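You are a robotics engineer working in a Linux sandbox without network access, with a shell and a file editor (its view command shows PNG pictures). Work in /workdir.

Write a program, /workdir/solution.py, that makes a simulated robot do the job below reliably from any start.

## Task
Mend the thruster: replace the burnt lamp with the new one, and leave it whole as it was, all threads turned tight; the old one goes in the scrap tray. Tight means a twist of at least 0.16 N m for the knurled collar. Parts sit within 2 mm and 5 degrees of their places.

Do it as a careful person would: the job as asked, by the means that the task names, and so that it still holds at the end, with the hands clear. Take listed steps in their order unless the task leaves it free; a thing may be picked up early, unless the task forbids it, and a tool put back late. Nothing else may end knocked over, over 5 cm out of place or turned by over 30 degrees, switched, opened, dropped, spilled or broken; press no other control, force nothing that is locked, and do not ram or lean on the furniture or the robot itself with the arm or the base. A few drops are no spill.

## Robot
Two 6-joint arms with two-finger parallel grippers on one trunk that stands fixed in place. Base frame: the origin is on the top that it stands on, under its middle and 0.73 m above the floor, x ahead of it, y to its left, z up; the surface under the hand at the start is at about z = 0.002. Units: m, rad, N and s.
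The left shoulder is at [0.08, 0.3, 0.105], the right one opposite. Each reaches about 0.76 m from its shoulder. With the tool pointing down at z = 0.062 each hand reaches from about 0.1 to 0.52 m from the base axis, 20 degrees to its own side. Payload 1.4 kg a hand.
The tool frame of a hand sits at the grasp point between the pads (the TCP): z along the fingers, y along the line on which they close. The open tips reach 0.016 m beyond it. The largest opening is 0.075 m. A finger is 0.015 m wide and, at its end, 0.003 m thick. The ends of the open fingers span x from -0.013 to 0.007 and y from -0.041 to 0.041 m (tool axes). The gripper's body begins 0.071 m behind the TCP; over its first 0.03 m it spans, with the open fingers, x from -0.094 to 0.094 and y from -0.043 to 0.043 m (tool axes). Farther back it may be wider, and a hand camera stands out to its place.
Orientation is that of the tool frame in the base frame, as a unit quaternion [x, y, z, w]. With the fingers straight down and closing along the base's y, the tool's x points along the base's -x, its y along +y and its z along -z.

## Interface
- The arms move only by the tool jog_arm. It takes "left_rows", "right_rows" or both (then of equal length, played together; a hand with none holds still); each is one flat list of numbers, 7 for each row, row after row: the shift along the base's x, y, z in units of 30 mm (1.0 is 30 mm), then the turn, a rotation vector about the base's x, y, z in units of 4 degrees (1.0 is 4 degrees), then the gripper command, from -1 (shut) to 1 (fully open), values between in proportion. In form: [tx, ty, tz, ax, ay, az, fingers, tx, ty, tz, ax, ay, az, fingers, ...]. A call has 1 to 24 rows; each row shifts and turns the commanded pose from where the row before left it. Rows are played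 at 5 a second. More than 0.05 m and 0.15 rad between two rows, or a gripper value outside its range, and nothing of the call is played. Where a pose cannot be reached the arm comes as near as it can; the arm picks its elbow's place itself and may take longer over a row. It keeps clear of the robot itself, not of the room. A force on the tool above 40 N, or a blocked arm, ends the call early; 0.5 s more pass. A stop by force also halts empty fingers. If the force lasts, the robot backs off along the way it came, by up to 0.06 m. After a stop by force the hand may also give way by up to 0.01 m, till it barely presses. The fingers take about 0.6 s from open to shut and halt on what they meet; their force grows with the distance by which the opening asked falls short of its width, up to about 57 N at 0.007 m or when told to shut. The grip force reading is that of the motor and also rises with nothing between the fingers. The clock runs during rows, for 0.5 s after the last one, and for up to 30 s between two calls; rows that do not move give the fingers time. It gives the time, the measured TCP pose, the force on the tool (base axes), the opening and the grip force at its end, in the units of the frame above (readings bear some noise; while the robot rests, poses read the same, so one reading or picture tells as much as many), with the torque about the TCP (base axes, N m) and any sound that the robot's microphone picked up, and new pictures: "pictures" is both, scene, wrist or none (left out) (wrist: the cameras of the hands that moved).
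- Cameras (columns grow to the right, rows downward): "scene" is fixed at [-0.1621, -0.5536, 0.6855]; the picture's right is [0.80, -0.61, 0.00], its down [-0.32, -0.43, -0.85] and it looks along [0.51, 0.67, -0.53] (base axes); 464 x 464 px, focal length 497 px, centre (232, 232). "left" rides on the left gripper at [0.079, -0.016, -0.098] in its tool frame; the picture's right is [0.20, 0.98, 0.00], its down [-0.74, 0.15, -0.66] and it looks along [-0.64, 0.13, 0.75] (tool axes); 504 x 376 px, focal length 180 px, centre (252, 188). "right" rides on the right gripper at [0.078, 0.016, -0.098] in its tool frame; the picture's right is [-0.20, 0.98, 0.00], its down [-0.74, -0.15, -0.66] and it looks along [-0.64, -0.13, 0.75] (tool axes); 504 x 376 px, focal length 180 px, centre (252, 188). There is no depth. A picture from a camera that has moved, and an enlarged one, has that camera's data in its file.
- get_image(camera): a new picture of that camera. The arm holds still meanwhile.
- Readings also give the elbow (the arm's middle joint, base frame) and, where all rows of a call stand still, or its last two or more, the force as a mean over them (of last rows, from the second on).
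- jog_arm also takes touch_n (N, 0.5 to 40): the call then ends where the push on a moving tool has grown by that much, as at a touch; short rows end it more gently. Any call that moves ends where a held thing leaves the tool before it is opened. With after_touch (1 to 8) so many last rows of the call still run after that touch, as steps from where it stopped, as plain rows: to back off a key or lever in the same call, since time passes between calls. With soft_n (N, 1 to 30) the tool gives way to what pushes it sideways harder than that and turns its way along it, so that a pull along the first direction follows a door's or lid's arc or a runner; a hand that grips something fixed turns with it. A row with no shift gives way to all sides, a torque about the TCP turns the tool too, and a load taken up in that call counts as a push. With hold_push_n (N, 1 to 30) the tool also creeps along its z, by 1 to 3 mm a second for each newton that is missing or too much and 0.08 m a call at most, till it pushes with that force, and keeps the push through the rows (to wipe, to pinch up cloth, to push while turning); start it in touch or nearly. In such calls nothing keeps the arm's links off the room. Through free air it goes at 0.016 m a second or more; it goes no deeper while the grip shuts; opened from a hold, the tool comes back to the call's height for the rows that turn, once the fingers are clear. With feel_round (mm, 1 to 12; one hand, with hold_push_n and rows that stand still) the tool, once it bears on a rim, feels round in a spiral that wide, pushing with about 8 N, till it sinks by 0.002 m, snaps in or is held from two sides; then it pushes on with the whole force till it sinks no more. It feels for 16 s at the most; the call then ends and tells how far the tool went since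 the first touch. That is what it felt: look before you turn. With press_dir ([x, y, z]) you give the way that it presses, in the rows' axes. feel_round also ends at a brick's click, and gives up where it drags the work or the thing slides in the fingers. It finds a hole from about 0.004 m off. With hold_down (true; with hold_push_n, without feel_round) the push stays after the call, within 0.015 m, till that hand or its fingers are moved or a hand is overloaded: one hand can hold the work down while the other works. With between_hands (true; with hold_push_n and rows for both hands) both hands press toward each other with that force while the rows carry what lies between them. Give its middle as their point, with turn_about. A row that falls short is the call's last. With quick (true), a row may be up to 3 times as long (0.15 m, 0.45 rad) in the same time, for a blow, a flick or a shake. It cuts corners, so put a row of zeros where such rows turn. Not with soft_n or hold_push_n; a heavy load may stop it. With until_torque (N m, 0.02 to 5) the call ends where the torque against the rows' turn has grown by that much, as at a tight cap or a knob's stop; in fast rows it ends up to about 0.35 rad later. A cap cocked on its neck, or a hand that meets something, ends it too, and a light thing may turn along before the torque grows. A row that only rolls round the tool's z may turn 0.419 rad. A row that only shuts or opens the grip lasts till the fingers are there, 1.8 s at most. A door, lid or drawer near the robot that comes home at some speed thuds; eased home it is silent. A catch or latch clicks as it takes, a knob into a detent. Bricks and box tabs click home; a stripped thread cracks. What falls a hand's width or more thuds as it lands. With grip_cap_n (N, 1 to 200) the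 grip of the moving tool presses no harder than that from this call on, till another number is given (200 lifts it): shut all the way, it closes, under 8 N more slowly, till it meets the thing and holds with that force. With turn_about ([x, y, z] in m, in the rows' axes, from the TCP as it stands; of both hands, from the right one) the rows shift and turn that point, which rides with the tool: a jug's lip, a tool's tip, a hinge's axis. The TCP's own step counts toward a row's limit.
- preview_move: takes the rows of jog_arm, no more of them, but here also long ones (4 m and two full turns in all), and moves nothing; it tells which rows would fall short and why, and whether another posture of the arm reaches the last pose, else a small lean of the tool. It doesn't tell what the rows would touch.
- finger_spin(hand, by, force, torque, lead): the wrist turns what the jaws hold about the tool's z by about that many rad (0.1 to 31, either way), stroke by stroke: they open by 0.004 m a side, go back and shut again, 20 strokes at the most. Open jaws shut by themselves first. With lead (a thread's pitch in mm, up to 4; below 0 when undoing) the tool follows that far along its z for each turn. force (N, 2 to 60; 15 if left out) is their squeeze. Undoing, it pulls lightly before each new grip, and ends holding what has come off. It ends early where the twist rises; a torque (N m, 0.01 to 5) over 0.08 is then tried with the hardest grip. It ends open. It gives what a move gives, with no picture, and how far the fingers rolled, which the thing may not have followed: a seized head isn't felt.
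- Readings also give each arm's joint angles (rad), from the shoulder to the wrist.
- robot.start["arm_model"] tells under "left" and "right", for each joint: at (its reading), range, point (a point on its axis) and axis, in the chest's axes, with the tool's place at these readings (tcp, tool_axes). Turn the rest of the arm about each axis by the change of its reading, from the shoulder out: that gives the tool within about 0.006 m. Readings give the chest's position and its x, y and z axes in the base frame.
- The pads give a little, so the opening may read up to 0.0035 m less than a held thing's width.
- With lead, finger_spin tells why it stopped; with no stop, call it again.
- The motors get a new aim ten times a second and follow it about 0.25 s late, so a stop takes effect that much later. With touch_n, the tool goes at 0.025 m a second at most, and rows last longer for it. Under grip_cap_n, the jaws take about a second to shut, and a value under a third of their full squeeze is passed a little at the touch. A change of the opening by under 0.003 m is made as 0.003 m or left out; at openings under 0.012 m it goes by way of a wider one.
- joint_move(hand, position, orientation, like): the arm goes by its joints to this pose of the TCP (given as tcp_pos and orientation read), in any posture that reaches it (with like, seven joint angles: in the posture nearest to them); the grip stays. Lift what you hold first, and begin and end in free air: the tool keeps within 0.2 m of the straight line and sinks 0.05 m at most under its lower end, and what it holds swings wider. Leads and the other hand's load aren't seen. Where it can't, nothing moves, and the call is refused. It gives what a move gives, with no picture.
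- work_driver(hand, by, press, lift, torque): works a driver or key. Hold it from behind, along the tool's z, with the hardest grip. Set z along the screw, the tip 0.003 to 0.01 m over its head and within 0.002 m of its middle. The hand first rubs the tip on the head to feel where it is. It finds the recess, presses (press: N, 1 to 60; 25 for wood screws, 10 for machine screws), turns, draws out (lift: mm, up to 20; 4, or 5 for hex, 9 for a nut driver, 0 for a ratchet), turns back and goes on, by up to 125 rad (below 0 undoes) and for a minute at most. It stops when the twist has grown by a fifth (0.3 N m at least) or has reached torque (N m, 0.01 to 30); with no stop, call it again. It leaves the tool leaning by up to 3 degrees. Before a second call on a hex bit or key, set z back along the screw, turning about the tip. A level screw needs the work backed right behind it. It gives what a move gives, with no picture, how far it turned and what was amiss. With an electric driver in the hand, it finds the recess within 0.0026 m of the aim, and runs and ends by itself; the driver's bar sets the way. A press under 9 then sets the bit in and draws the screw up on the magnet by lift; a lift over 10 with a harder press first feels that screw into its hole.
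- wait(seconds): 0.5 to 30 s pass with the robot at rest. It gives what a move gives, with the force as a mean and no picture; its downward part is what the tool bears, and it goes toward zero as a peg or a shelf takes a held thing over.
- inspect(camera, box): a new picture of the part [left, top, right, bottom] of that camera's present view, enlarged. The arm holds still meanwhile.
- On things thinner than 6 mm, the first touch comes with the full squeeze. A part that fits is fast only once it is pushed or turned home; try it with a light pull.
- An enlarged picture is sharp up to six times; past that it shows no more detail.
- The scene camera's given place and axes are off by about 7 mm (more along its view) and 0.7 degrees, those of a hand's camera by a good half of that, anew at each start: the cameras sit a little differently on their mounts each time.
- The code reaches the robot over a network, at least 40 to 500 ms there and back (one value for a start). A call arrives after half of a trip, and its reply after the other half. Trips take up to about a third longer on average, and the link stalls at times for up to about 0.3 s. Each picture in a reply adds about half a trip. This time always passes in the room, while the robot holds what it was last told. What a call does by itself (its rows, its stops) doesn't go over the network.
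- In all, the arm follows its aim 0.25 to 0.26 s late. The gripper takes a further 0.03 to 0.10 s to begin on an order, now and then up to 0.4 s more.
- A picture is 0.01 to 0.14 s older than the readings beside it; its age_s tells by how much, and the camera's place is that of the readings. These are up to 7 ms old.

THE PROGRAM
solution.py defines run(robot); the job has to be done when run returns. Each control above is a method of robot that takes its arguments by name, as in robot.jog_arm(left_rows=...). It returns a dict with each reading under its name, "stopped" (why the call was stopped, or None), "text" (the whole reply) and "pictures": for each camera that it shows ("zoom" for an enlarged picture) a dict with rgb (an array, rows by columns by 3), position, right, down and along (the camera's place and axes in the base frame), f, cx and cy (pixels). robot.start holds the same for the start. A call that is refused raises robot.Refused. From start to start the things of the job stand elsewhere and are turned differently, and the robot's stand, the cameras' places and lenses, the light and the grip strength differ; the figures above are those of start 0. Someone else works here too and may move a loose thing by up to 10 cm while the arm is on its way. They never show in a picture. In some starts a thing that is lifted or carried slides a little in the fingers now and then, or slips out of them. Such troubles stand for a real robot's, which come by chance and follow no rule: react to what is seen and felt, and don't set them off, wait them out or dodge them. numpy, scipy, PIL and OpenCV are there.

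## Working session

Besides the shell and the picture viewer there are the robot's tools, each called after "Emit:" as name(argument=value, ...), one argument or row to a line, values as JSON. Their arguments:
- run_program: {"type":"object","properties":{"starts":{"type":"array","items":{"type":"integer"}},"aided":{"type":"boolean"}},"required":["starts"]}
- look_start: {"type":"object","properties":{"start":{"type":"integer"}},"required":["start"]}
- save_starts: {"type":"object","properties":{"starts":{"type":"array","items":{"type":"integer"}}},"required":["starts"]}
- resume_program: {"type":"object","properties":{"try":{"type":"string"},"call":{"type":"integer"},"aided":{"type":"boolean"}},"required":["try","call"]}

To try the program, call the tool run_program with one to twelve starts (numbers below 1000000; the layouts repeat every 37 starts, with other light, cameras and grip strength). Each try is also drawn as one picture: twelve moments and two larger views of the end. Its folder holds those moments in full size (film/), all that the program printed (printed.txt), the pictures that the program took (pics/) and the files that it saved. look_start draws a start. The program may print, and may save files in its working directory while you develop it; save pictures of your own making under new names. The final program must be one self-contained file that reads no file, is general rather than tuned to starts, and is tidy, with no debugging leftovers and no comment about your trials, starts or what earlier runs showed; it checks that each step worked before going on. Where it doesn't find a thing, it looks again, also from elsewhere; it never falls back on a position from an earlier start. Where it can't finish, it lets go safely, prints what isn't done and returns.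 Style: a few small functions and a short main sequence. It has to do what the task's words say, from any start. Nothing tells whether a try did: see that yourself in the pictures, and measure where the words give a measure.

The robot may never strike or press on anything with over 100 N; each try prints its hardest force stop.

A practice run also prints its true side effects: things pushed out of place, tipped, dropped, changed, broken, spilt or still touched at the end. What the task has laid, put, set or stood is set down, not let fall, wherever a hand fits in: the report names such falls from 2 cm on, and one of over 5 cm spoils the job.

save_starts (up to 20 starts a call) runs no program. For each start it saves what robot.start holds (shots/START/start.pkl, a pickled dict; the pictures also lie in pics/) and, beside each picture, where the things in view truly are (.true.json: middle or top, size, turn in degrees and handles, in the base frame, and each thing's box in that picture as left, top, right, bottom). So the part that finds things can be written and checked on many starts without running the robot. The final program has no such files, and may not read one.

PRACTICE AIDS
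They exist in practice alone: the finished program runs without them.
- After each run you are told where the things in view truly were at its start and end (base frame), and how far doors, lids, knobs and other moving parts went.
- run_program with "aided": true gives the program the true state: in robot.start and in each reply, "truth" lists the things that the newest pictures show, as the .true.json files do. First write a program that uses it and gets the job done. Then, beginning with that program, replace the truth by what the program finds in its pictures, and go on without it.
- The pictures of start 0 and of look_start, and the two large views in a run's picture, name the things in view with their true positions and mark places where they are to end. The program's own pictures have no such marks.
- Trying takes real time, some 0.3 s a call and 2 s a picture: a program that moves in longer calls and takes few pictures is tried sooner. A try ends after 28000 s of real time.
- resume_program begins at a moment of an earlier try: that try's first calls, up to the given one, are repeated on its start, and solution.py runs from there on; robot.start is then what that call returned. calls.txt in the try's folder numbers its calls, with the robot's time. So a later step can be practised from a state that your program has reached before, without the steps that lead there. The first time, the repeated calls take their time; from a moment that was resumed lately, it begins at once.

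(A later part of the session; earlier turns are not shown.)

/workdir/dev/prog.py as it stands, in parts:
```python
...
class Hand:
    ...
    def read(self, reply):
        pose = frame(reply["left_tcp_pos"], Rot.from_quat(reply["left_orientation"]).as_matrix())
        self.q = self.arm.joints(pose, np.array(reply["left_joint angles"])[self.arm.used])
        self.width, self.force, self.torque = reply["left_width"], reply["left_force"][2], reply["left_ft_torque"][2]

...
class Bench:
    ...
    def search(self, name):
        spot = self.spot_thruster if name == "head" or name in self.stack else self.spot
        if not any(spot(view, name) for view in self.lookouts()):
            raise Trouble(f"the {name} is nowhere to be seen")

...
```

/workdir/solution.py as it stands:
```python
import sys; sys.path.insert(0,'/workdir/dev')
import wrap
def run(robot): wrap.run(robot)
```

Emit:
run_program(
  starts=[226,234,235,236,237,238,239,240,241,242,243,244],
  aided=true,
)

```text
start 226: the program ran to its end; ended at 883 s after 704 calls; force stops 0; side effects: none; picture: runs/051_start226/film.png
truly, at the start (base frame, m): thruster body middle [0.34, 0.082, 0.058], turned -104.0 degrees; lamp middle [0.3, -0.017, 0.012], turned 155.0 degrees; thruster dome middle [0.34, 0.082, 0.132], turned -104.0 degrees; knurled collar middle [0.34, 0.082, 0.114], turned -104.0 degrees; scrap top [0.3, 0.283, 0.006], turned -90.0 degrees; landing leg middle [0.441, -0.263, 0.044], turned 180.0 degrees; landing leg middle [0.441, -0.219, 0.044], turned -180.0 degrees; white fuel tank middle [0.34, -0.262, 0.024], turned -90.0 degrees; scrap tray middle [0.3, 0.283, 0.013], turned -90.0 degrees; landing leg middle [0.441, -0.175, 0.044], turned -180.0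 degrees; orange fuel tank middle [0.34, -0.202, 0.024], turned -90.0 degrees; moon base middle [0.37, -0.412, 0.037], turned -90.0 degrees; landing leg middle [0.441, -0.131, 0.044], turned -180.0 degrees; white fuel tank middle [0.28, -0.137, 0.024], turned -90.0 degrees; leaflet middle [0.644, 0.183, 0.133], turned -90.0 degrees; leaflet middle [0.644, -0.442, 0.133], turned -90.0 degrees
truly, at the end (base frame, m): thruster body middle [0.341, 0.083, 0.058], turned -109.0 degrees; thruster dome middle [0.341, 0.083, 0.132], turned -109.0 degrees; knurled collar middle [0.341, 0.083, 0.114], turned -62.0 degrees; burnt lamp middle [0.303, 0.285, 0.016], turned -70.0 degrees; scrap top [0.3, 0.283, 0.006], turned -90.0 degrees; landing leg middle [0.441, -0.263, 0.044], turned 180.0 degrees; landing leg middle [0.441, -0.219, 0.044], turned -180.0 degrees; white fuel tank middle [0.34, -0.262, 0.024], turned -90.0 degrees; landing leg middle [0.441, -0.175, 0.044], turned -180.0 degrees; orange fuel tank middle [0.34, -0.202, 0.024], turned -90.0 degrees; moon base middle [0.37, -0.412, 0.037], turned -90.0 degrees; landing leg middle [0.441, -0.131, 0.044], turned -180.0 degrees; white fuel tank middle [0.28, -0.137, 0.024], turned -90.0 degrees; leaflet middle [0.644, -0.442, 0.133], turned -90.0 degrees; scrap tray middle [0.3, 0.283, 0.013], turned -90.0 degrees; engine bell middle [0.27, -0.567, 0.017], turned -90.0 degrees

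start 234: the program ran to its end; ended at 803 s after 664 calls; force stops 0; side effects: none; picture: runs/051_start234/film.png
truly, at the start (base frame, m): thruster body middle [0.297, 0.188, 0.058], turned -100.0 degrees; lamp middle [0.318, 0.089, 0.012], turned -91.0 degrees; thruster dome middle [0.297, 0.188, 0.132], turned -100.0 degrees; knurled collar middle [0.297, 0.188, 0.114], turned -100.0 degrees; scrap top [0.311, 0.001, 0.006], turned 94.0 degrees; landing leg middle [0.441, -0.263, 0.044], turned 180.0 degrees; landing leg middle [0.441, -0.219, 0.044], turned -180.0 degrees; white fuel tank middle [0.34, -0.262, 0.024], turned -90.0 degrees; landing leg middle [0.441, -0.175, 0.044], turned -180.0 degrees; orange fuel tank middle [0.34, -0.202, 0.024], turned -90.0 degrees; moon base middle [0.37, -0.412, 0.037], turned -90.0 degrees; orange fuel tank middle [0.27, -0.262, 0.024], turned -90.0 degrees; landing leg middle [0.441, -0.131, 0.044], turned -180.0 degrees; leaflet middle [0.636, 0.178, 0.133], turned -90.0 degrees; leaflet middle [0.644, -0.442, 0.133], turned -90.0 degrees; scrap tray middle [0.311, 0.001, 0.013], turned 94.0 degrees
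truly, at the end (base frame, m): thruster body middle [0.295, 0.19, 0.058], turned -105.0 degrees; thruster dome middle [0.295, 0.19, 0.132], turned -107.0 degrees; knurled collar middle [0.295, 0.19, 0.114], turned -51.0 degrees; burnt lamp middle [0.314, -0.003, 0.016], turned -123.0 degrees; scrap top [0.311, 0.001, 0.006], turned 94.0 degrees; landing leg middle [0.441, -0.263, 0.044], turned 180.0 degrees; landing leg middle [0.441, -0.219, 0.044], turned -180.0 degrees; white fuel tank middle [0.34, -0.262, 0.024], turned -90.0 degrees; landing leg middle [0.441, -0.175, 0.044], turned -180.0 degrees; orange fuel tank middle [0.34, -0.202, 0.024], turned -90.0 degrees; moon base middle [0.37, -0.412, 0.037], turned -90.0 degrees; orange fuel tank middle [0.27, -0.262, 0.024], turned -90.0 degrees; landing leg middle [0.441, -0.131, 0.044], turned -180.0 degrees; leaflet middle [0.644, -0.442, 0.133], turned -90.0 degrees; scrap tray middle [0.311, 0.001, 0.013], turned 94.0 degrees; leaflet middle [0.636, 0.178, 0.133], turned -90.0 degrees

start 235: the program ran to its end; ended at 870 s after 720 calls; force stops 0; side effects: none; picture: runs/051_start235/film.png
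truly, at the start (base frame, m): thruster body middle [0.423, 0.177, 0.058], turned -64.0 degrees; lamp middle [0.305, 0.165, 0.012], turned -143.0 degrees; thruster dome middle [0.423, 0.177, 0.132], turned -64.0 degrees; knurled collar middle [0.423, 0.177, 0.114], turned -64.0 degrees; scrap top [0.3, 0.333, 0.006], turned -90.0 degrees; landing leg middle [0.441, -0.213, 0.044], turned 180.0 degrees; moon base middle [0.37, -0.362, 0.037], turned -90.0 degrees; white fuel tank middle [0.34, -0.212, 0.024], turned -90.0 degrees; scrap tray middle [0.3, 0.333, 0.013], turned -90.0 degrees; landing leg middle [0.441, -0.169, 0.044], turned -180.0 degrees; orange fuel tank middle [0.27, -0.212, 0.024], turned -90.0 degrees; orange fuel tank middle [0.34, -0.152, 0.024], turned -90.0 degrees; landing leg middle [0.441, -0.125, 0.044], turned -180.0 degrees; landing leg middle [0.441, -0.081, 0.044], turned -180.0 degrees; leaflet middle [0.649, 0.245, 0.133], turned -90.0 degrees; leaflet middle [0.644, -0.392, 0.133], turned -90.0 degrees
truly, at the end (base frame, m): thruster body middle [0.423, 0.177, 0.058], turned -64.0 degrees; thruster dome middle [0.423, 0.177, 0.132], turned -70.0 degrees; knurled collar middle [0.423, 0.177, 0.114], turned -8.0 degrees; burnt lamp middle [0.303, 0.334, 0.016], turned -37.0 degrees; scrap top [0.3, 0.333, 0.006], turned -90.0 degrees; landing leg middle [0.441, -0.213, 0.044], turned 180.0 degrees; moon base middle [0.37, -0.362, 0.037], turned -90.0 degrees; white fuel tank middle [0.34, -0.212, 0.024], turned -90.0 degrees; landing leg middle [0.441, -0.169, 0.044], turned -180.0 degrees; orange fuel tank middle [0.27, -0.212, 0.024], turned -90.0 degrees; orange fuel tank middle [0.34, -0.152, 0.024], turned -90.0 degrees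; landing leg middle [0.441, -0.125, 0.044], turned -180.0 degrees; landing leg middle [0.441, -0.081, 0.044], turned -180.0 degrees; leaflet middle [0.644, -0.392, 0.133], turned -90.0 degrees; white fuel tank middle [0.28, -0.087, 0.024], turned -90.0 degrees; leaflet middle [0.649, 0.245, 0.133], turned -90.0 degrees

start 236: the program ran to its end; ended at 866 s after 682 calls; force stops 0; side effects: none; picture: runs/051_start236/film.png
truly, at the start (base frame, m): thruster body middle [0.332, 0.11, 0.058], turned -82.0 degrees; lamp middle [0.343, 0.009, 0.012], turned -83.0 degrees; thruster dome middle [0.332, 0.11, 0.132], turned -82.0 degrees; knurled collar middle [0.332, 0.11, 0.114], turned -82.0 degrees; scrap top [0.3, 0.283, 0.006], turned -90.0 degrees; landing leg middle [0.441, -0.263, 0.044], turned 180.0 degrees; landing leg middle [0.441, -0.219, 0.044], turned -180.0 degrees; white fuel tank middle [0.34, -0.262, 0.024], turned -90.0 degrees; scrap tray middle [0.3, 0.283, 0.013], turned -90.0 degrees; orange fuel tank middle [0.34, -0.202, 0.024], turned -90.0 degrees; landing leg middle [0.441, -0.175, 0.044], turned -180.0 degrees; moon base middle [0.37, -0.412, 0.037], turned -90.0 degrees; orange fuel tank middle [0.27, -0.262, 0.024], turned -90.0 degrees; landing leg middle [0.441, -0.131, 0.044], turned -180.0 degrees; white fuel tank middle [0.28, -0.137, 0.024], turned -90.0 degrees; leaflet middle [0.638, 0.194, 0.133], turned -90.0 degrees
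truly, at the end (base frame, m): thruster body middle [0.332, 0.111, 0.058], turned -85.0 degrees; thruster dome middle [0.331, 0.111, 0.132], turned -85.0 degrees; knurled collar middle [0.332, 0.111, 0.114], turned -29.0 degrees; burnt lamp middle [0.304, 0.285, 0.016], turned -50.0 degrees; scrap top [0.3, 0.283, 0.006], turned -90.0 degrees; landing leg middle [0.441, -0.263, 0.044], turned 180.0 degrees; landing leg middle [0.441, -0.219, 0.044], turned -180.0 degrees; white fuel tank middle [0.34, -0.262, 0.024], turned -90.0 degrees; orange fuel tank middle [0.34, -0.202, 0.024], turned -90.0 degrees; landing leg middle [0.441, -0.175, 0.044], turned -180.0 degrees; moon base middle [0.37, -0.412, 0.037], turned -90.0 degrees; orange fuel tank middle [0.27, -0.262, 0.024], turned -90.0 degrees; landing leg middle [0.441, -0.131, 0.044], turned -180.0 degrees; white fuel tank middle [0.28, -0.137, 0.024], turned -90.0 degrees; scrap tray middle [0.3, 0.283, 0.013], turned -90.0 degrees; leaflet middle [0.644, -0.442, 0.133], turned -90.0 degrees

start 237: the program ran to its end; ended at 768 s after 678 calls; force stops 0; side effects: none; picture: runs/051_start237/film.png
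truly, at the start (base frame, m): thruster body middle [0.338, 0.075, 0.058], turned -83.0 degrees; lamp middle [0.213, 0.073, 0.012], turned -170.0 degrees; thruster dome middle [0.338, 0.075, 0.132], turned -83.0 degrees; knurled collar middle [0.338, 0.075, 0.114], turned -83.0 degrees; scrap top [0.3, 0.283, 0.006], turned -90.0 degrees; landing leg middle [0.441, -0.263, 0.044], turned 180.0 degrees; landing leg middle [0.441, -0.219, 0.044], turned -180.0 degrees; white fuel tank middle [0.34, -0.262, 0.024], turned -90.0 degrees; scrap tray middle [0.3, 0.283, 0.013], turned -90.0 degrees; orange fuel tank middle [0.34, -0.202, 0.024], turned -90.0 degrees; landing leg middle [0.441, -0.175, 0.044], turned -180.0 degrees; moon base middle [0.37, -0.412, 0.037], turned -90.0 degrees; orange fuel tank middle [0.27, -0.262, 0.024], turned -90.0 degrees; landing leg middle [0.441, -0.131, 0.044], turned -180.0 degrees; white fuel tank middle [0.28, -0.137, 0.024], turned -90.0 degrees; leaflet middle [0.65, 0.167, 0.133], turned -90.0 degrees
truly, at the end (base frame, m): thruster body middle [0.335, 0.079, 0.058], turned -85.0 degrees; thruster dome middle [0.335, 0.079, 0.132], turned -87.0 degrees; knurled collar middle [0.335, 0.079, 0.114], turned -43.0 degrees; burnt lamp middle [0.303, 0.285, 0.016], turned -47.0 degrees; scrap top [0.3, 0.283, 0.006], turned -90.0 degrees; landing leg middle [0.441, -0.263, 0.044], turned 180.0 degrees; landing leg middle [0.441, -0.219, 0.044], turned -180.0 degrees; white fuel tank middle [0.34, -0.262, 0.024], turned -90.0 degrees; orange fuel tank middle [0.34, -0.202, 0.024], turned -90.0 degrees; landing leg middle [0.441, -0.175, 0.044], turned -180.0 degrees; moon base middle [0.37, -0.412, 0.037], turned -90.0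 degrees; orange fuel tank middle [0.27, -0.262, 0.024], turned -90.0 degrees; landing leg middle [0.441, -0.131, 0.044], turned -180.0 degrees; white fuel tank middle [0.28, -0.137, 0.024], turned -90.0 degrees; leaflet middle [0.644, -0.442, 0.133], turned -90.0 degrees; scrap tray middle [0.3, 0.283, 0.013], turned -90.0 degrees

start 238: the program ran to its end; ended at 782 s after 689 calls; force stops 0; side effects: none; picture: runs/051_start238/film.png
truly, at the start (base frame, m): thruster body middle [0.392, 0.229, 0.058], turned -149.0 degrees; lamp middle [0.259, 0.06, 0.012], turned -148.0 degrees; thruster dome middle [0.392, 0.229, 0.132], turned -149.0 degrees; knurled collar middle [0.392, 0.229, 0.114], turned -149.0 degrees; scrap top [0.356, 0.024, 0.006], turned 107.0 degrees; landing leg middle [0.441, -0.263, 0.044], turned 180.0 degrees; landing leg middle [0.441, -0.219, 0.044], turned -180.0 degrees; white fuel tank middle [0.34, -0.262, 0.024], turned -90.0 degrees; landing leg middle [0.441, -0.175, 0.044], turned -180.0 degrees; orange fuel tank middle [0.34, -0.202, 0.024], turned -90.0 degrees; moon base middle [0.37, -0.412, 0.037], turned -90.0 degrees; orange fuel tank middle [0.27, -0.262, 0.024], turned -90.0 degrees; landing leg middle [0.441, -0.131, 0.044], turned -180.0 degrees; white fuel tank middle [0.28, -0.137, 0.024], turned -90.0 degrees; leaflet middle [0.644, -0.442, 0.133], turned -90.0 degrees; scrap tray middle [0.356, 0.024, 0.013], turned 107.0 degrees
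truly, at the end (base frame, m): thruster body middle [0.39, 0.23, 0.058], turned -154.0 degrees; thruster dome middle [0.39, 0.23, 0.132], turned -170.0 degrees; knurled collar middle [0.39, 0.23, 0.114], turned -136.0 degrees; burnt lamp middle [0.36, 0.021, 0.016], turned 173.0 degrees; scrap top [0.356, 0.024, 0.006], turned 107.0 degrees; landing leg middle [0.441, -0.263, 0.044], turned 180.0 degrees; landing leg middle [0.441, -0.219, 0.044], turned -180.0 degrees; white fuel tank middle [0.34, -0.262, 0.024], turned -90.0 degrees; landing leg middle [0.441, -0.175, 0.044], turned -180.0 degrees; orange fuel tank middle [0.34, -0.202, 0.024], turned -90.0 degrees; moon base middle [0.37, -0.412, 0.037], turned -90.0 degrees; orange fuel tank middle [0.27, -0.262, 0.024], turned -90.0 degrees; landing leg middle [0.441, -0.131, 0.044], turned -180.0 degrees; white fuel tank middle [0.28, -0.137, 0.024], turned -90.0 degrees; leaflet middle [0.644, -0.442, 0.133], turned -90.0 degrees; leaflet middle [0.647, 0.192, 0.133], turned -90.0 degrees

start 239: the program ran to its end; ended at 851 s after 665 calls; force stops 0; side effects: none; picture: runs/051_start239/film.png
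truly, at the start (base frame, m): thruster body middle [0.219, 0.165, 0.058], turned -100.0 degrees; lamp middle [0.386, 0.304, 0.012], turned -105.0 degrees; thruster dome middle [0.219, 0.165, 0.132], turned -100.0 degrees; knurled collar middle [0.219, 0.165, 0.114], turned -100.0 degrees; scrap top [0.2, 0.383, 0.006], turned -90.0 degrees; leaflet middle [0.544, 0.285, 0.133], turned -90.0 degrees; leaflet middle [0.544, -0.342, 0.133], turned -90.0 degrees; landing leg middle [0.341, -0.163, 0.044], turned 180.0 degrees; moon base middle [0.27, -0.312, 0.037], turned -90.0 degrees; landing leg middle [0.341, -0.119, 0.044], turned -180.0 degrees; white fuel tank middle [0.24, -0.162, 0.024], turned -90.0 degrees; landing leg middle [0.341, -0.075, 0.044], turned -180.0 degrees; scrap tray middle [0.2, 0.383, 0.013], turned -90.0 degrees; orange fuel tank middle [0.24, -0.102, 0.024], turned -90.0 degrees; landing leg middle [0.341, -0.031, 0.044], turned -180.0 degrees; orange fuel tank middle [0.17, -0.162, 0.024], turned -90.0 degrees
truly, at the end (base frame, m): thruster body middle [0.219, 0.166, 0.058], turned -104.0 degrees; thruster dome middle [0.219, 0.166, 0.132], turned -106.0 degrees; knurled collar middle [0.219, 0.166, 0.114], turned -71.0 degrees; burnt lamp middle [0.205, 0.383, 0.016], turned -67.0 degrees; scrap top [0.2, 0.383, 0.006], turned -90.0 degrees; leaflet middle [0.544, -0.342, 0.133], turned -90.0 degrees; landing leg middle [0.341, -0.163, 0.044], turned 180.0 degrees; moon base middle [0.27, -0.312, 0.037], turned -90.0 degrees; landing leg middle [0.341, -0.119, 0.044], turned -180.0 degrees; white fuel tank middle [0.24, -0.162, 0.024], turned -90.0 degrees; landing leg middle [0.341, -0.075, 0.044], turned -180.0 degrees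; orange fuel tank middle [0.24, -0.102, 0.024], turned -90.0 degrees; landing leg middle [0.341, -0.031, 0.044], turned -180.0 degrees; orange fuel tank middle [0.17, -0.162, 0.024], turned -90.0 degrees; white fuel tank middle [0.18, -0.037, 0.024], turned -90.0 degrees; scrap tray middle [0.2, 0.383, 0.013], turned -90.0 degrees

start 240: the program ran to its end; ended at 923 s after 686 calls; force stops 0; side effects: none; picture: runs/051_start240/film.png
truly, at the start (base frame, m): thruster body middle [0.436, 0.153, 0.058], turned -115.0 degrees; lamp middle [0.261, 0.107, 0.012], turned 26.0 degrees; thruster dome middle [0.436, 0.153, 0.132], turned -115.0 degrees; knurled collar middle [0.436, 0.153, 0.114], turned -115.0 degrees; scrap top [0.271, 0.199, 0.006], turned 11.0 degrees; landing leg middle [0.441, -0.213, 0.044], turned 180.0 degrees; moon base middle [0.37, -0.362, 0.037], turned -90.0 degrees; white fuel tank middle [0.34, -0.212, 0.024], turned -90.0 degrees; landing leg middle [0.441, -0.169, 0.044], turned -180.0 degrees; orange fuel tank middle [0.27, -0.212, 0.024], turned -90.0 degrees; orange fuel tank middle [0.34, -0.152, 0.024], turned -90.0 degrees; scrap tray middle [0.271, 0.199, 0.013], turned 11.0 degrees; landing leg middle [0.441, -0.125, 0.044], turned -180.0 degrees; landing leg middle [0.441, -0.081, 0.044], turned -180.0 degrees; leaflet middle [0.644, 0.233, 0.133], turned -90.0 degrees; white fuel tank middle [0.28, -0.087, 0.024], turned -90.0 degrees
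truly, at the end (base frame, m): thruster body middle [0.436, 0.153, 0.058], turned -115.0 degrees; thruster dome middle [0.436, 0.153, 0.132], turned -119.0 degrees; knurled collar middle [0.436, 0.153, 0.114], turned -58.0 degrees; burnt lamp middle [0.276, 0.199, 0.016], turned -120.0 degrees; scrap top [0.271, 0.199, 0.006], turned 10.0 degrees; landing leg middle [0.441, -0.213, 0.044], turned 180.0 degrees; moon base middle [0.37, -0.362, 0.037], turned -90.0 degrees; white fuel tank middle [0.34, -0.212, 0.024], turned -90.0 degrees; landing leg middle [0.441, -0.169, 0.044], turned -180.0 degrees; orange fuel tank middle [0.27, -0.212, 0.024], turned -90.0 degrees; orange fuel tank middle [0.34, -0.152, 0.024], turned -90.0 degrees; landing leg middle [0.441, -0.125, 0.044], turned -180.0 degrees; landing leg middle [0.441, -0.081, 0.044], turned -180.0 degrees; leaflet middle [0.644, 0.233, 0.133], turned -90.0 degrees; white fuel tank middle [0.28, -0.087, 0.024], turned -90.0 degrees; leaflet middle [0.644, -0.392, 0.133], turned -90.0 degrees

start 241: the program ran to its end; ended at 800 s after 724 calls; force stops 0; side effects: none; picture: runs/051_start241/film.png
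truly, at the start (base frame, m): thruster body middle [0.367, 0.236, 0.058], turned -104.0 degrees; lamp middle [0.365, -0.002, 0.012], turned 153.0 degrees; thruster dome middle [0.367, 0.236, 0.132], turned -104.0 degrees; knurled collar middle [0.367, 0.236, 0.114], turned -104.0 degrees; scrap top [0.322, 0.091, 0.006], turned 177.0 degrees; landing leg middle [0.441, -0.263, 0.044], turned 180.0 degrees; landing leg middle [0.441, -0.219, 0.044], turned -180.0 degrees; white fuel tank middle [0.34, -0.262, 0.024], turned -90.0 degrees; landing leg middle [0.441, -0.175, 0.044], turned -180.0 degrees; orange fuel tank middle [0.34, -0.202, 0.024], turned -90.0 degrees; moon base middle [0.37, -0.412, 0.037], turned -90.0 degrees; landing leg middle [0.441, -0.131, 0.044], turned -180.0 degrees; white fuel tank middle [0.28, -0.137, 0.024], turned -90.0 degrees; scrap tray middle [0.322, 0.091, 0.013], turned 177.0 degrees; leaflet middle [0.642, 0.205, 0.133], turned -91.0 degrees; leaflet middle [0.644, -0.442, 0.133], turned -90.0 degrees
truly, at the end (base frame, m): thruster body middle [0.364, 0.239, 0.058], turned -113.0 degrees; thruster dome middle [0.364, 0.239, 0.132], turned -110.0 degrees; knurled collar middle [0.364, 0.239, 0.114], turned -56.0 degrees; burnt lamp middle [0.326, 0.09, 0.016], turned -130.0 degrees; scrap top [0.322, 0.091, 0.006], turned 177.0 degrees; landing leg middle [0.441, -0.263, 0.044], turned 180.0 degrees; landing leg middle [0.441, -0.219, 0.044], turned -180.0 degrees; white fuel tank middle [0.34, -0.262, 0.024], turned -90.0 degrees; landing leg middle [0.441, -0.175, 0.044], turned -180.0 degrees; orange fuel tank middle [0.34, -0.202, 0.024], turned -90.0 degrees; moon base middle [0.37, -0.412, 0.037], turned -90.0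 degrees; landing leg middle [0.441, -0.131, 0.044], turned -180.0 degrees; white fuel tank middle [0.28, -0.137, 0.024], turned -90.0 degrees; scrap tray middle [0.322, 0.091, 0.013], turned 177.0 degrees; leaflet middle [0.644, -0.442, 0.133], turned -90.0 degrees; leaflet middle [0.642, 0.205, 0.133], turned -91.0 degrees
Once more for the cage: it needs a better grip.

start 242: the program ran to its end; ended at 1058 s after 793 calls; force stops 0; side effects: none; picture: runs/051_start242/film.png
truly, at the start (base frame, m): thruster body middle [0.395, 0.084, 0.058], turned -102.0 degrees; lamp middle [0.371, -0.067, 0.01], turned 80.0 degrees; thruster dome middle [0.395, 0.084, 0.132], turned -102.0 degrees; knurled collar middle [0.395, 0.084, 0.114], turned -102.0 degrees; landing leg middle [0.441, -0.263, 0.044], turned 180.0 degrees; landing leg middle [0.441, -0.219, 0.044], turned -180.0 degrees; white fuel tank middle [0.34, -0.262, 0.024], turned -90.0 degrees; scrap tray middle [0.3, 0.283, 0.013], turned -90.0 degrees; orange fuel tank middle [0.34, -0.202, 0.024], turned -90.0 degrees; landing leg middle [0.441, -0.175, 0.044], turned -180.0 degrees; moon base middle [0.37, -0.412, 0.037], turned -90.0 degrees; orange fuel tank middle [0.27, -0.262, 0.024], turned -90.0 degrees; landing leg middle [0.441, -0.131, 0.044], turned -180.0 degrees; white fuel tank middle [0.28, -0.137, 0.024], turned -90.0 degrees; leaflet middle [0.644, 0.183, 0.133], turned -90.0 degrees; leaflet middle [0.644, -0.442, 0.133], turned -90.0 degrees
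truly, at the end (base frame, m): thruster body middle [0.393, 0.087, 0.058], turned -107.0 degrees; thruster dome middle [0.393, 0.087, 0.132], turned -92.0 degrees; knurled collar middle [0.393, 0.087, 0.114], turned -50.0 degrees; burnt lamp middle [0.304, 0.283, 0.016], turned -71.0 degrees; scrap top [0.3, 0.283, 0.006], turned -90.0 degrees; landing leg middle [0.441, -0.263, 0.044], turned 180.0 degrees; landing leg middle [0.441, -0.219, 0.044], turned -180.0 degrees; white fuel tank middle [0.34, -0.262, 0.024], turned -90.0 degrees; orange fuel tank middle [0.34, -0.202, 0.024], turned -90.0 degrees; landing leg middle [0.441, -0.175, 0.044], turned -180.0 degrees; moon base middle [0.37, -0.412, 0.037], turned -90.0 degrees; orange fuel tank middle [0.27, -0.262, 0.024], turned -90.0 degrees; landing leg middle [0.441, -0.131, 0.044], turned -180.0 degrees; white fuel tank middle [0.28, -0.137, 0.024], turned -90.0 degrees; leaflet middle [0.644, -0.442, 0.133], turned -90.0 degrees; leaflet middle [0.644, 0.183, 0.133], turned -90.0 degrees
Once more for the collar: it slipped out of the fingers.
Once more for the collar: it slipped out of the fingers.

start 243: the program ran to its end; ended at 793 s after 672 calls; force stops 0; side effects: none; picture: runs/051_start243/film.png
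truly, at the start (base frame, m): thruster body middle [0.428, 0.157, 0.058], turned -68.0 degrees; lamp middle [0.272, 0.104, 0.012], turned -130.0 degrees; thruster dome middle [0.428, 0.157, 0.132], turned -68.0 degrees; knurled collar middle [0.428, 0.157, 0.114], turned -68.0 degrees; scrap top [0.3, 0.283, 0.006], turned -90.0 degrees; landing leg middle [0.441, -0.263, 0.044], turned 180.0 degrees; landing leg middle [0.441, -0.219, 0.044], turned -180.0 degrees; white fuel tank middle [0.34, -0.262, 0.024], turned -90.0 degrees; scrap tray middle [0.3, 0.283, 0.013], turned -90.0 degrees; landing leg middle [0.441, -0.175, 0.044], turned -180.0 degrees; orange fuel tank middle [0.34, -0.202, 0.024], turned -90.0 degrees; moon base middle [0.37, -0.412, 0.037], turned -90.0 degrees; landing leg middle [0.441, -0.131, 0.044], turned -180.0 degrees; white fuel tank middle [0.28, -0.137, 0.024], turned -90.0 degrees; leaflet middle [0.644, 0.183, 0.133], turned -90.0 degrees; leaflet middle [0.644, -0.442, 0.133], turned -90.0 degrees
truly, at the end (base frame, m): thruster body middle [0.426, 0.16, 0.058], turned -75.0 degrees; thruster dome middle [0.426, 0.16, 0.132], turned -78.0 degrees; knurled collar middle [0.426, 0.16, 0.114], turned -18.0 degrees; burnt lamp middle [0.303, 0.285, 0.016], turned -52.0 degrees; scrap top [0.3, 0.283, 0.006], turned -90.0 degrees; landing leg middle [0.441, -0.263, 0.044], turned 180.0 degrees; landing leg middle [0.441, -0.219, 0.044], turned -180.0 degrees; white fuel tank middle [0.34, -0.262, 0.024], turned -90.0 degrees; landing leg middle [0.441, -0.175, 0.044], turned -180.0 degrees; orange fuel tank middle [0.34, -0.202, 0.024], turned -90.0 degrees; moon base middle [0.37, -0.412, 0.037], turned -90.0 degrees;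 landing leg middle [0.441, -0.131, 0.044], turned -180.0 degrees; white fuel tank middle [0.28, -0.137, 0.024], turned -90.0 degrees; leaflet middle [0.644, 0.183, 0.133], turned -90.0 degrees; scrap tray middle [0.3, 0.283, 0.013], turned -90.0 degrees; leaflet middle [0.644, -0.442, 0.133], turned -90.0 degrees

start 244: the program ran to its end; ended at 862 s after 730 calls; force stops 0; side effects: none; picture: runs/051_start244/film.png
truly, at the start (base frame, m): thruster body middle [0.344, 0.129, 0.058], turned -76.0 degrees; lamp middle [0.275, -0.022, 0.012], turned 71.0 degrees; thruster dome middle [0.344, 0.129, 0.132], turned -76.0 degrees; knurled collar middle [0.344, 0.129, 0.114], turned -76.0 degrees; scrap top [0.3, 0.283, 0.006], turned -90.0 degrees; landing leg middle [0.441, -0.263, 0.044], turned 180.0 degrees; landing leg middle [0.441, -0.219, 0.044], turned -180.0 degrees; white fuel tank middle [0.34, -0.262, 0.024], turned -90.0 degrees; scrap tray middle [0.3, 0.283, 0.013], turned -90.0 degrees; landing leg middle [0.441, -0.175, 0.044], turned -180.0 degrees; orange fuel tank middle [0.34, -0.202, 0.024], turned -90.0 degrees; moon base middle [0.37, -0.412, 0.037], turned -90.0 degrees; orange fuel tank middle [0.27, -0.262, 0.024], turned -90.0 degrees; landing leg middle [0.441, -0.131, 0.044], turned -180.0 degrees; leaflet middle [0.635, 0.176, 0.133], turned -90.0 degrees; leaflet middle [0.644, -0.442, 0.133], turned -90.0 degrees
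truly, at the end (base frame, m): thruster body middle [0.343, 0.13, 0.058], turned -80.0 degrees; thruster dome middle [0.343, 0.129, 0.132], turned -82.0 degrees; knurled collar middle [0.343, 0.13, 0.114], turned -26.0 degrees; burnt lamp middle [0.302, 0.285, 0.016], turned -49.0 degrees; scrap top [0.3, 0.283, 0.006], turned -90.0 degrees; landing leg middle [0.441, -0.263, 0.044], turned 180.0 degrees; landing leg middle [0.441, -0.219, 0.044], turned -180.0 degrees; white fuel tank middle [0.34, -0.262, 0.024], turned -90.0 degrees; landing leg middle [0.441, -0.175, 0.044], turned -180.0 degrees; orange fuel tank middle [0.34, -0.202, 0.024], turned -90.0 degrees; moon base middle [0.37, -0.412, 0.037], turned -90.0 degrees; orange fuel tank middle [0.27, -0.262, 0.024], turned -90.0 degrees; landing leg middle [0.441, -0.131, 0.044], turned -180.0 degrees; scrap tray middle [0.3, 0.283, 0.013], turned -90.0 degrees; leaflet middle [0.644, -0.442, 0.133], turned -90.0 degrees; leaflet middle [0.635, 0.176, 0.133], turned -90.0 degrees
Once more for the new lamp: it has moved.
Once more for the dome: it needs a better grip.
```

```bash
cd /workdir && python3 dev/tr.py 051 | grep -v "^ *$" | sed 's/ body.*//' | cut -c1-150; python3 dev/hd.py
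```

```text
== 051_start226
[699]    nip True idle 0.02 .. 0.06 0.16 0.19 0.2 0.28 0.3 0.25 0.53 0.58
== 051_start234
[659]    nip True idle 0.04 .. 0.09 0.15 0.18 0.26 0.3 0.29 0.24 0.53 0.57
== 051_start235
[131]    fit collar [423.7 173.6 144.5] d[ 1.4 -1.2 -4.2] tilt0@47 sc0.38 hold[ 1.3  0.6 24.1][-15.2  -0.4]
   slid? None [131]    fit collar [424.1 173.3 144. ] x35 tilt1@65 sc0.74 hold[ 1.   0.5 24.6][-15.1  -0.1]
   slid? 21.4 [400]    fit cage [426.1 183.  129.1] x35 tilt3@-15 sc0.49 hold[-0.3  1.  23.5][-17.9  -0.6]
[421]    steer 11 left 8.1 (-0 ,8.0|3) (0.7,-0.1,7.9|2) (0.7,-0.2,7.9|6) (0.7,-0.1,7.9|5) (0.6,-0.6,8.1|4)
   slid? 22.1 [431]    fit cage [421.1 174.2 137.9] x35 tilt3@155 sc0.58 hold[ 0.8  0.6 20.2][-15.3  -0.3]
[715]    nip True idle 0.04 .. 0.09 0.13 0.18 0.18 0.28 0.31 0.27 0.44 0.42
== 051_start236
[677]    nip True idle 0.04 .. 0.14 0.14 0.15 0.22 0.24 0.3 0.28 0.53 0.51
== 051_start237
[673]    nip True idle 0.06 .. 0.12 0.15 0.19 0.28 0.25 0.27 0.36 0.56 0.53
== 051_start238
   slid? 27.6 [273]    fit burnt lamp [360.1  27.7  29.2] d[-0.3  0.2 -2.3] tilt1@179 sc0.62 hold[ 3.   0.6 29.8][-14.9   0.1]
[684]    nip True idle 0.06 .. 0.17 0.21 0.28 0.34 0.37 0.3 0.24 0.46 0.5
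== 051_start239
[660]    nip True idle 0.06 .. 0.18 0.2 0.13 0.19 0.25 0.28 0.37 0.55 0.57
== 051_start240
[681]    nip True idle 0.04 .. 0.1 0.15 0.19 0.23 0.25 0.3 0.3 0.5 0.51
== 051_start241
[394]    steer 9 left 12.3 (1. 0|5) (1.4,0.4,11.9|4) (1.0,-0.2,12.3|3) (1.0,-0.2,12.3|3) (1.0,-0.1,12.3|4)
[719]    nip True idle 0.04 .. 0.12 0.22 0.24 0.25 0.25 0.33 0.34 0.58 0.41
   Once more for the cage: it needs a better grip.
== 051_start242
[147]   !! jog_arm: stopped in row 4 (left hand): the held thing left the tool; the commanded pose is now the measured one stopped in row 4 (left hand
[160]   !! searched collar [396.2 212.1   2. ] 0 knurled collar[0.406, 0.205, 0.01]y-28t0
[178]   !! jog_arm: stopped in row 1 (left hand): the held thing left the tool; the commanded pose is now the measured one stopped in row 1 (left hand
[191]   !! searched collar [396.9 211.8   2. ] 0 knurled collar[0.407, 0.205, 0.01]y-26t0
[788]    nip True idle 0.04 .. 0.17 0.25 0.2 0.32 0.31 0.2 0.34 0.4 0.58
   Once more for the collar: it slipped out of the fingers.
Once more for the collar: it slipped out of the fingers.
== 051_start243
[540]    fit collar [408.9 158.8 157. ] d[-4.4  3.2 -1.2] tilt3@39 sc0.17 hold[ 5.8  1.6 18.8][-16.9   1.9]
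   slid? 19.2 [540]    fit collar [413.3 155.6 152.5] x35 tilt3@155 sc0.71 hold[ 1.9  0.4 24.5][-13.2  -0.2]
[667]    nip True idle 0.03 .. 0.12 0.16 0.17 0.25 0.28 0.27 0.25 0.42 0.55
== 051_start244
[128]    fit collar [428.6 230.6  23.3] d[-2.4  0.6 -1.6] tilt1@125 sc0.38 hold[ 1.7  0.8 21.1][-15.6   0.1]
   slid? 20.3 [128]    fit collar [431.6 229.8  21.2] x35 tilt2@160 sc0.74 hold[-0.8  0.5 23.9][-14.5  -0. ]
[290]   !! searched new lamp [328.9 -28.4   2. ] 0 lamp[0.328, -0.025, 0.012]y69t0 burnt lamp[0.302, 0.285, 0.016]y-49t0
   slid? 26.2 [320]    fit new lamp [342.  123.9 132.3] d[-0.   0.  -2.1] tilt0@19 sc0.52 hold[ 2.5  0.6 28.2][-15.2   0.3]
[725]    nip True idle 0.04 .. 0.22 0.26 0.28 0.25 0.29 0.22 0.31 0.54 0.64
   Once more for the new lamp: it has moved.
Once more for the dome: it needs a better grip.
new lamp 43 [24.  24.8 25.5 26.6 28.3 29.1 29.7]
collar 83 [17.8 18.3 18.6 19.2 20.6 21.1 21.5]
dome 82 [21.7 22.4 23.3 24.6 26.3 27.2 27.7]
cage 83 [18.6 18.9 19.6 20.9 22.  22.6 23.5]
burnt lamp 42 [25.4 25.6 27.  27.6 29.1 29.4 29.6]
[('049_start231', 19, np.float64(-18.0)), ('048_start65', 10, np.float64(-14.0)), ('049_start222', 9, np.float64(-12.0)), ('048_start67', 8, np.float64(-11.0)), ('046_start55', 10, np.float64(8.0)), ('048_start57', 3, np.float64(-7.0)), ('041_start35', 2, np.float64(-6.0)), ('041_start31', 3, np.float64(-5.0)), ('048_start61', 4, np.float64(5.0)), ('049_start227', 2, np.float64(-5.0)), ('041_start32', 1, np.float64(-4.0)), ('041_start54', 3, np.float64(-4.0))] 40
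5 [ 3 32  5  0  0  0  0  0  0  0  0  1]
6 [ 0 36  2]
7 [ 0  0 37  1]
8 [ 1 36  2]
```

```bash
cd /workdir && cp dev/prog.py solution.py && python3 - <<'EOF'
import ast,re
s=open('/workdir/solution.py').read(); t=ast.parse(s)
names=[n.name for n in ast.walk(t) if isinstance(n,(ast.FunctionDef,ast.ClassDef))]+[x.id for n in t.body if isinstance(n,ast.Assign) for tg in n.targets for x in ast.walk(tg) if isinstance(x,ast.Name)]
print('unused:',[n for n in names if len(re.findall(r'\b'+n+r'\b',s))<2])
print('long lines:',sum(len(l)>120 for l in s.split('\n')),'lines',s.count('\n'))
print([l.strip() for l in s.split('\n') if re.search(r'truth|open\(|pickle|print\(|trial|debug|TODO|import ',l)])
EOF
md5sum solution.py
```

```text
unused: ['run']
long lines: 0 lines 1135
['from collections import namedtuple', 'from operator import itemgetter', 'import cv2', 'import numpy as np', 'from scipy.optimize import least_squares', 'from scipy.spatial.transform import Rotation as Rot', '"""The change of colour across an outline at the pixels uv[point, trial]; the mat\'s ruling doesn\'t count."""', 'print(f"Once more for the {name}: {miss}.")', 'print(f"Can\'t {what}: {trouble}.")', 'print("Not done:", "; ".join(left[0] for left in STEPS[number:]))']
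68789a53208aa03340c1f5f5d4847201  solution.py
```

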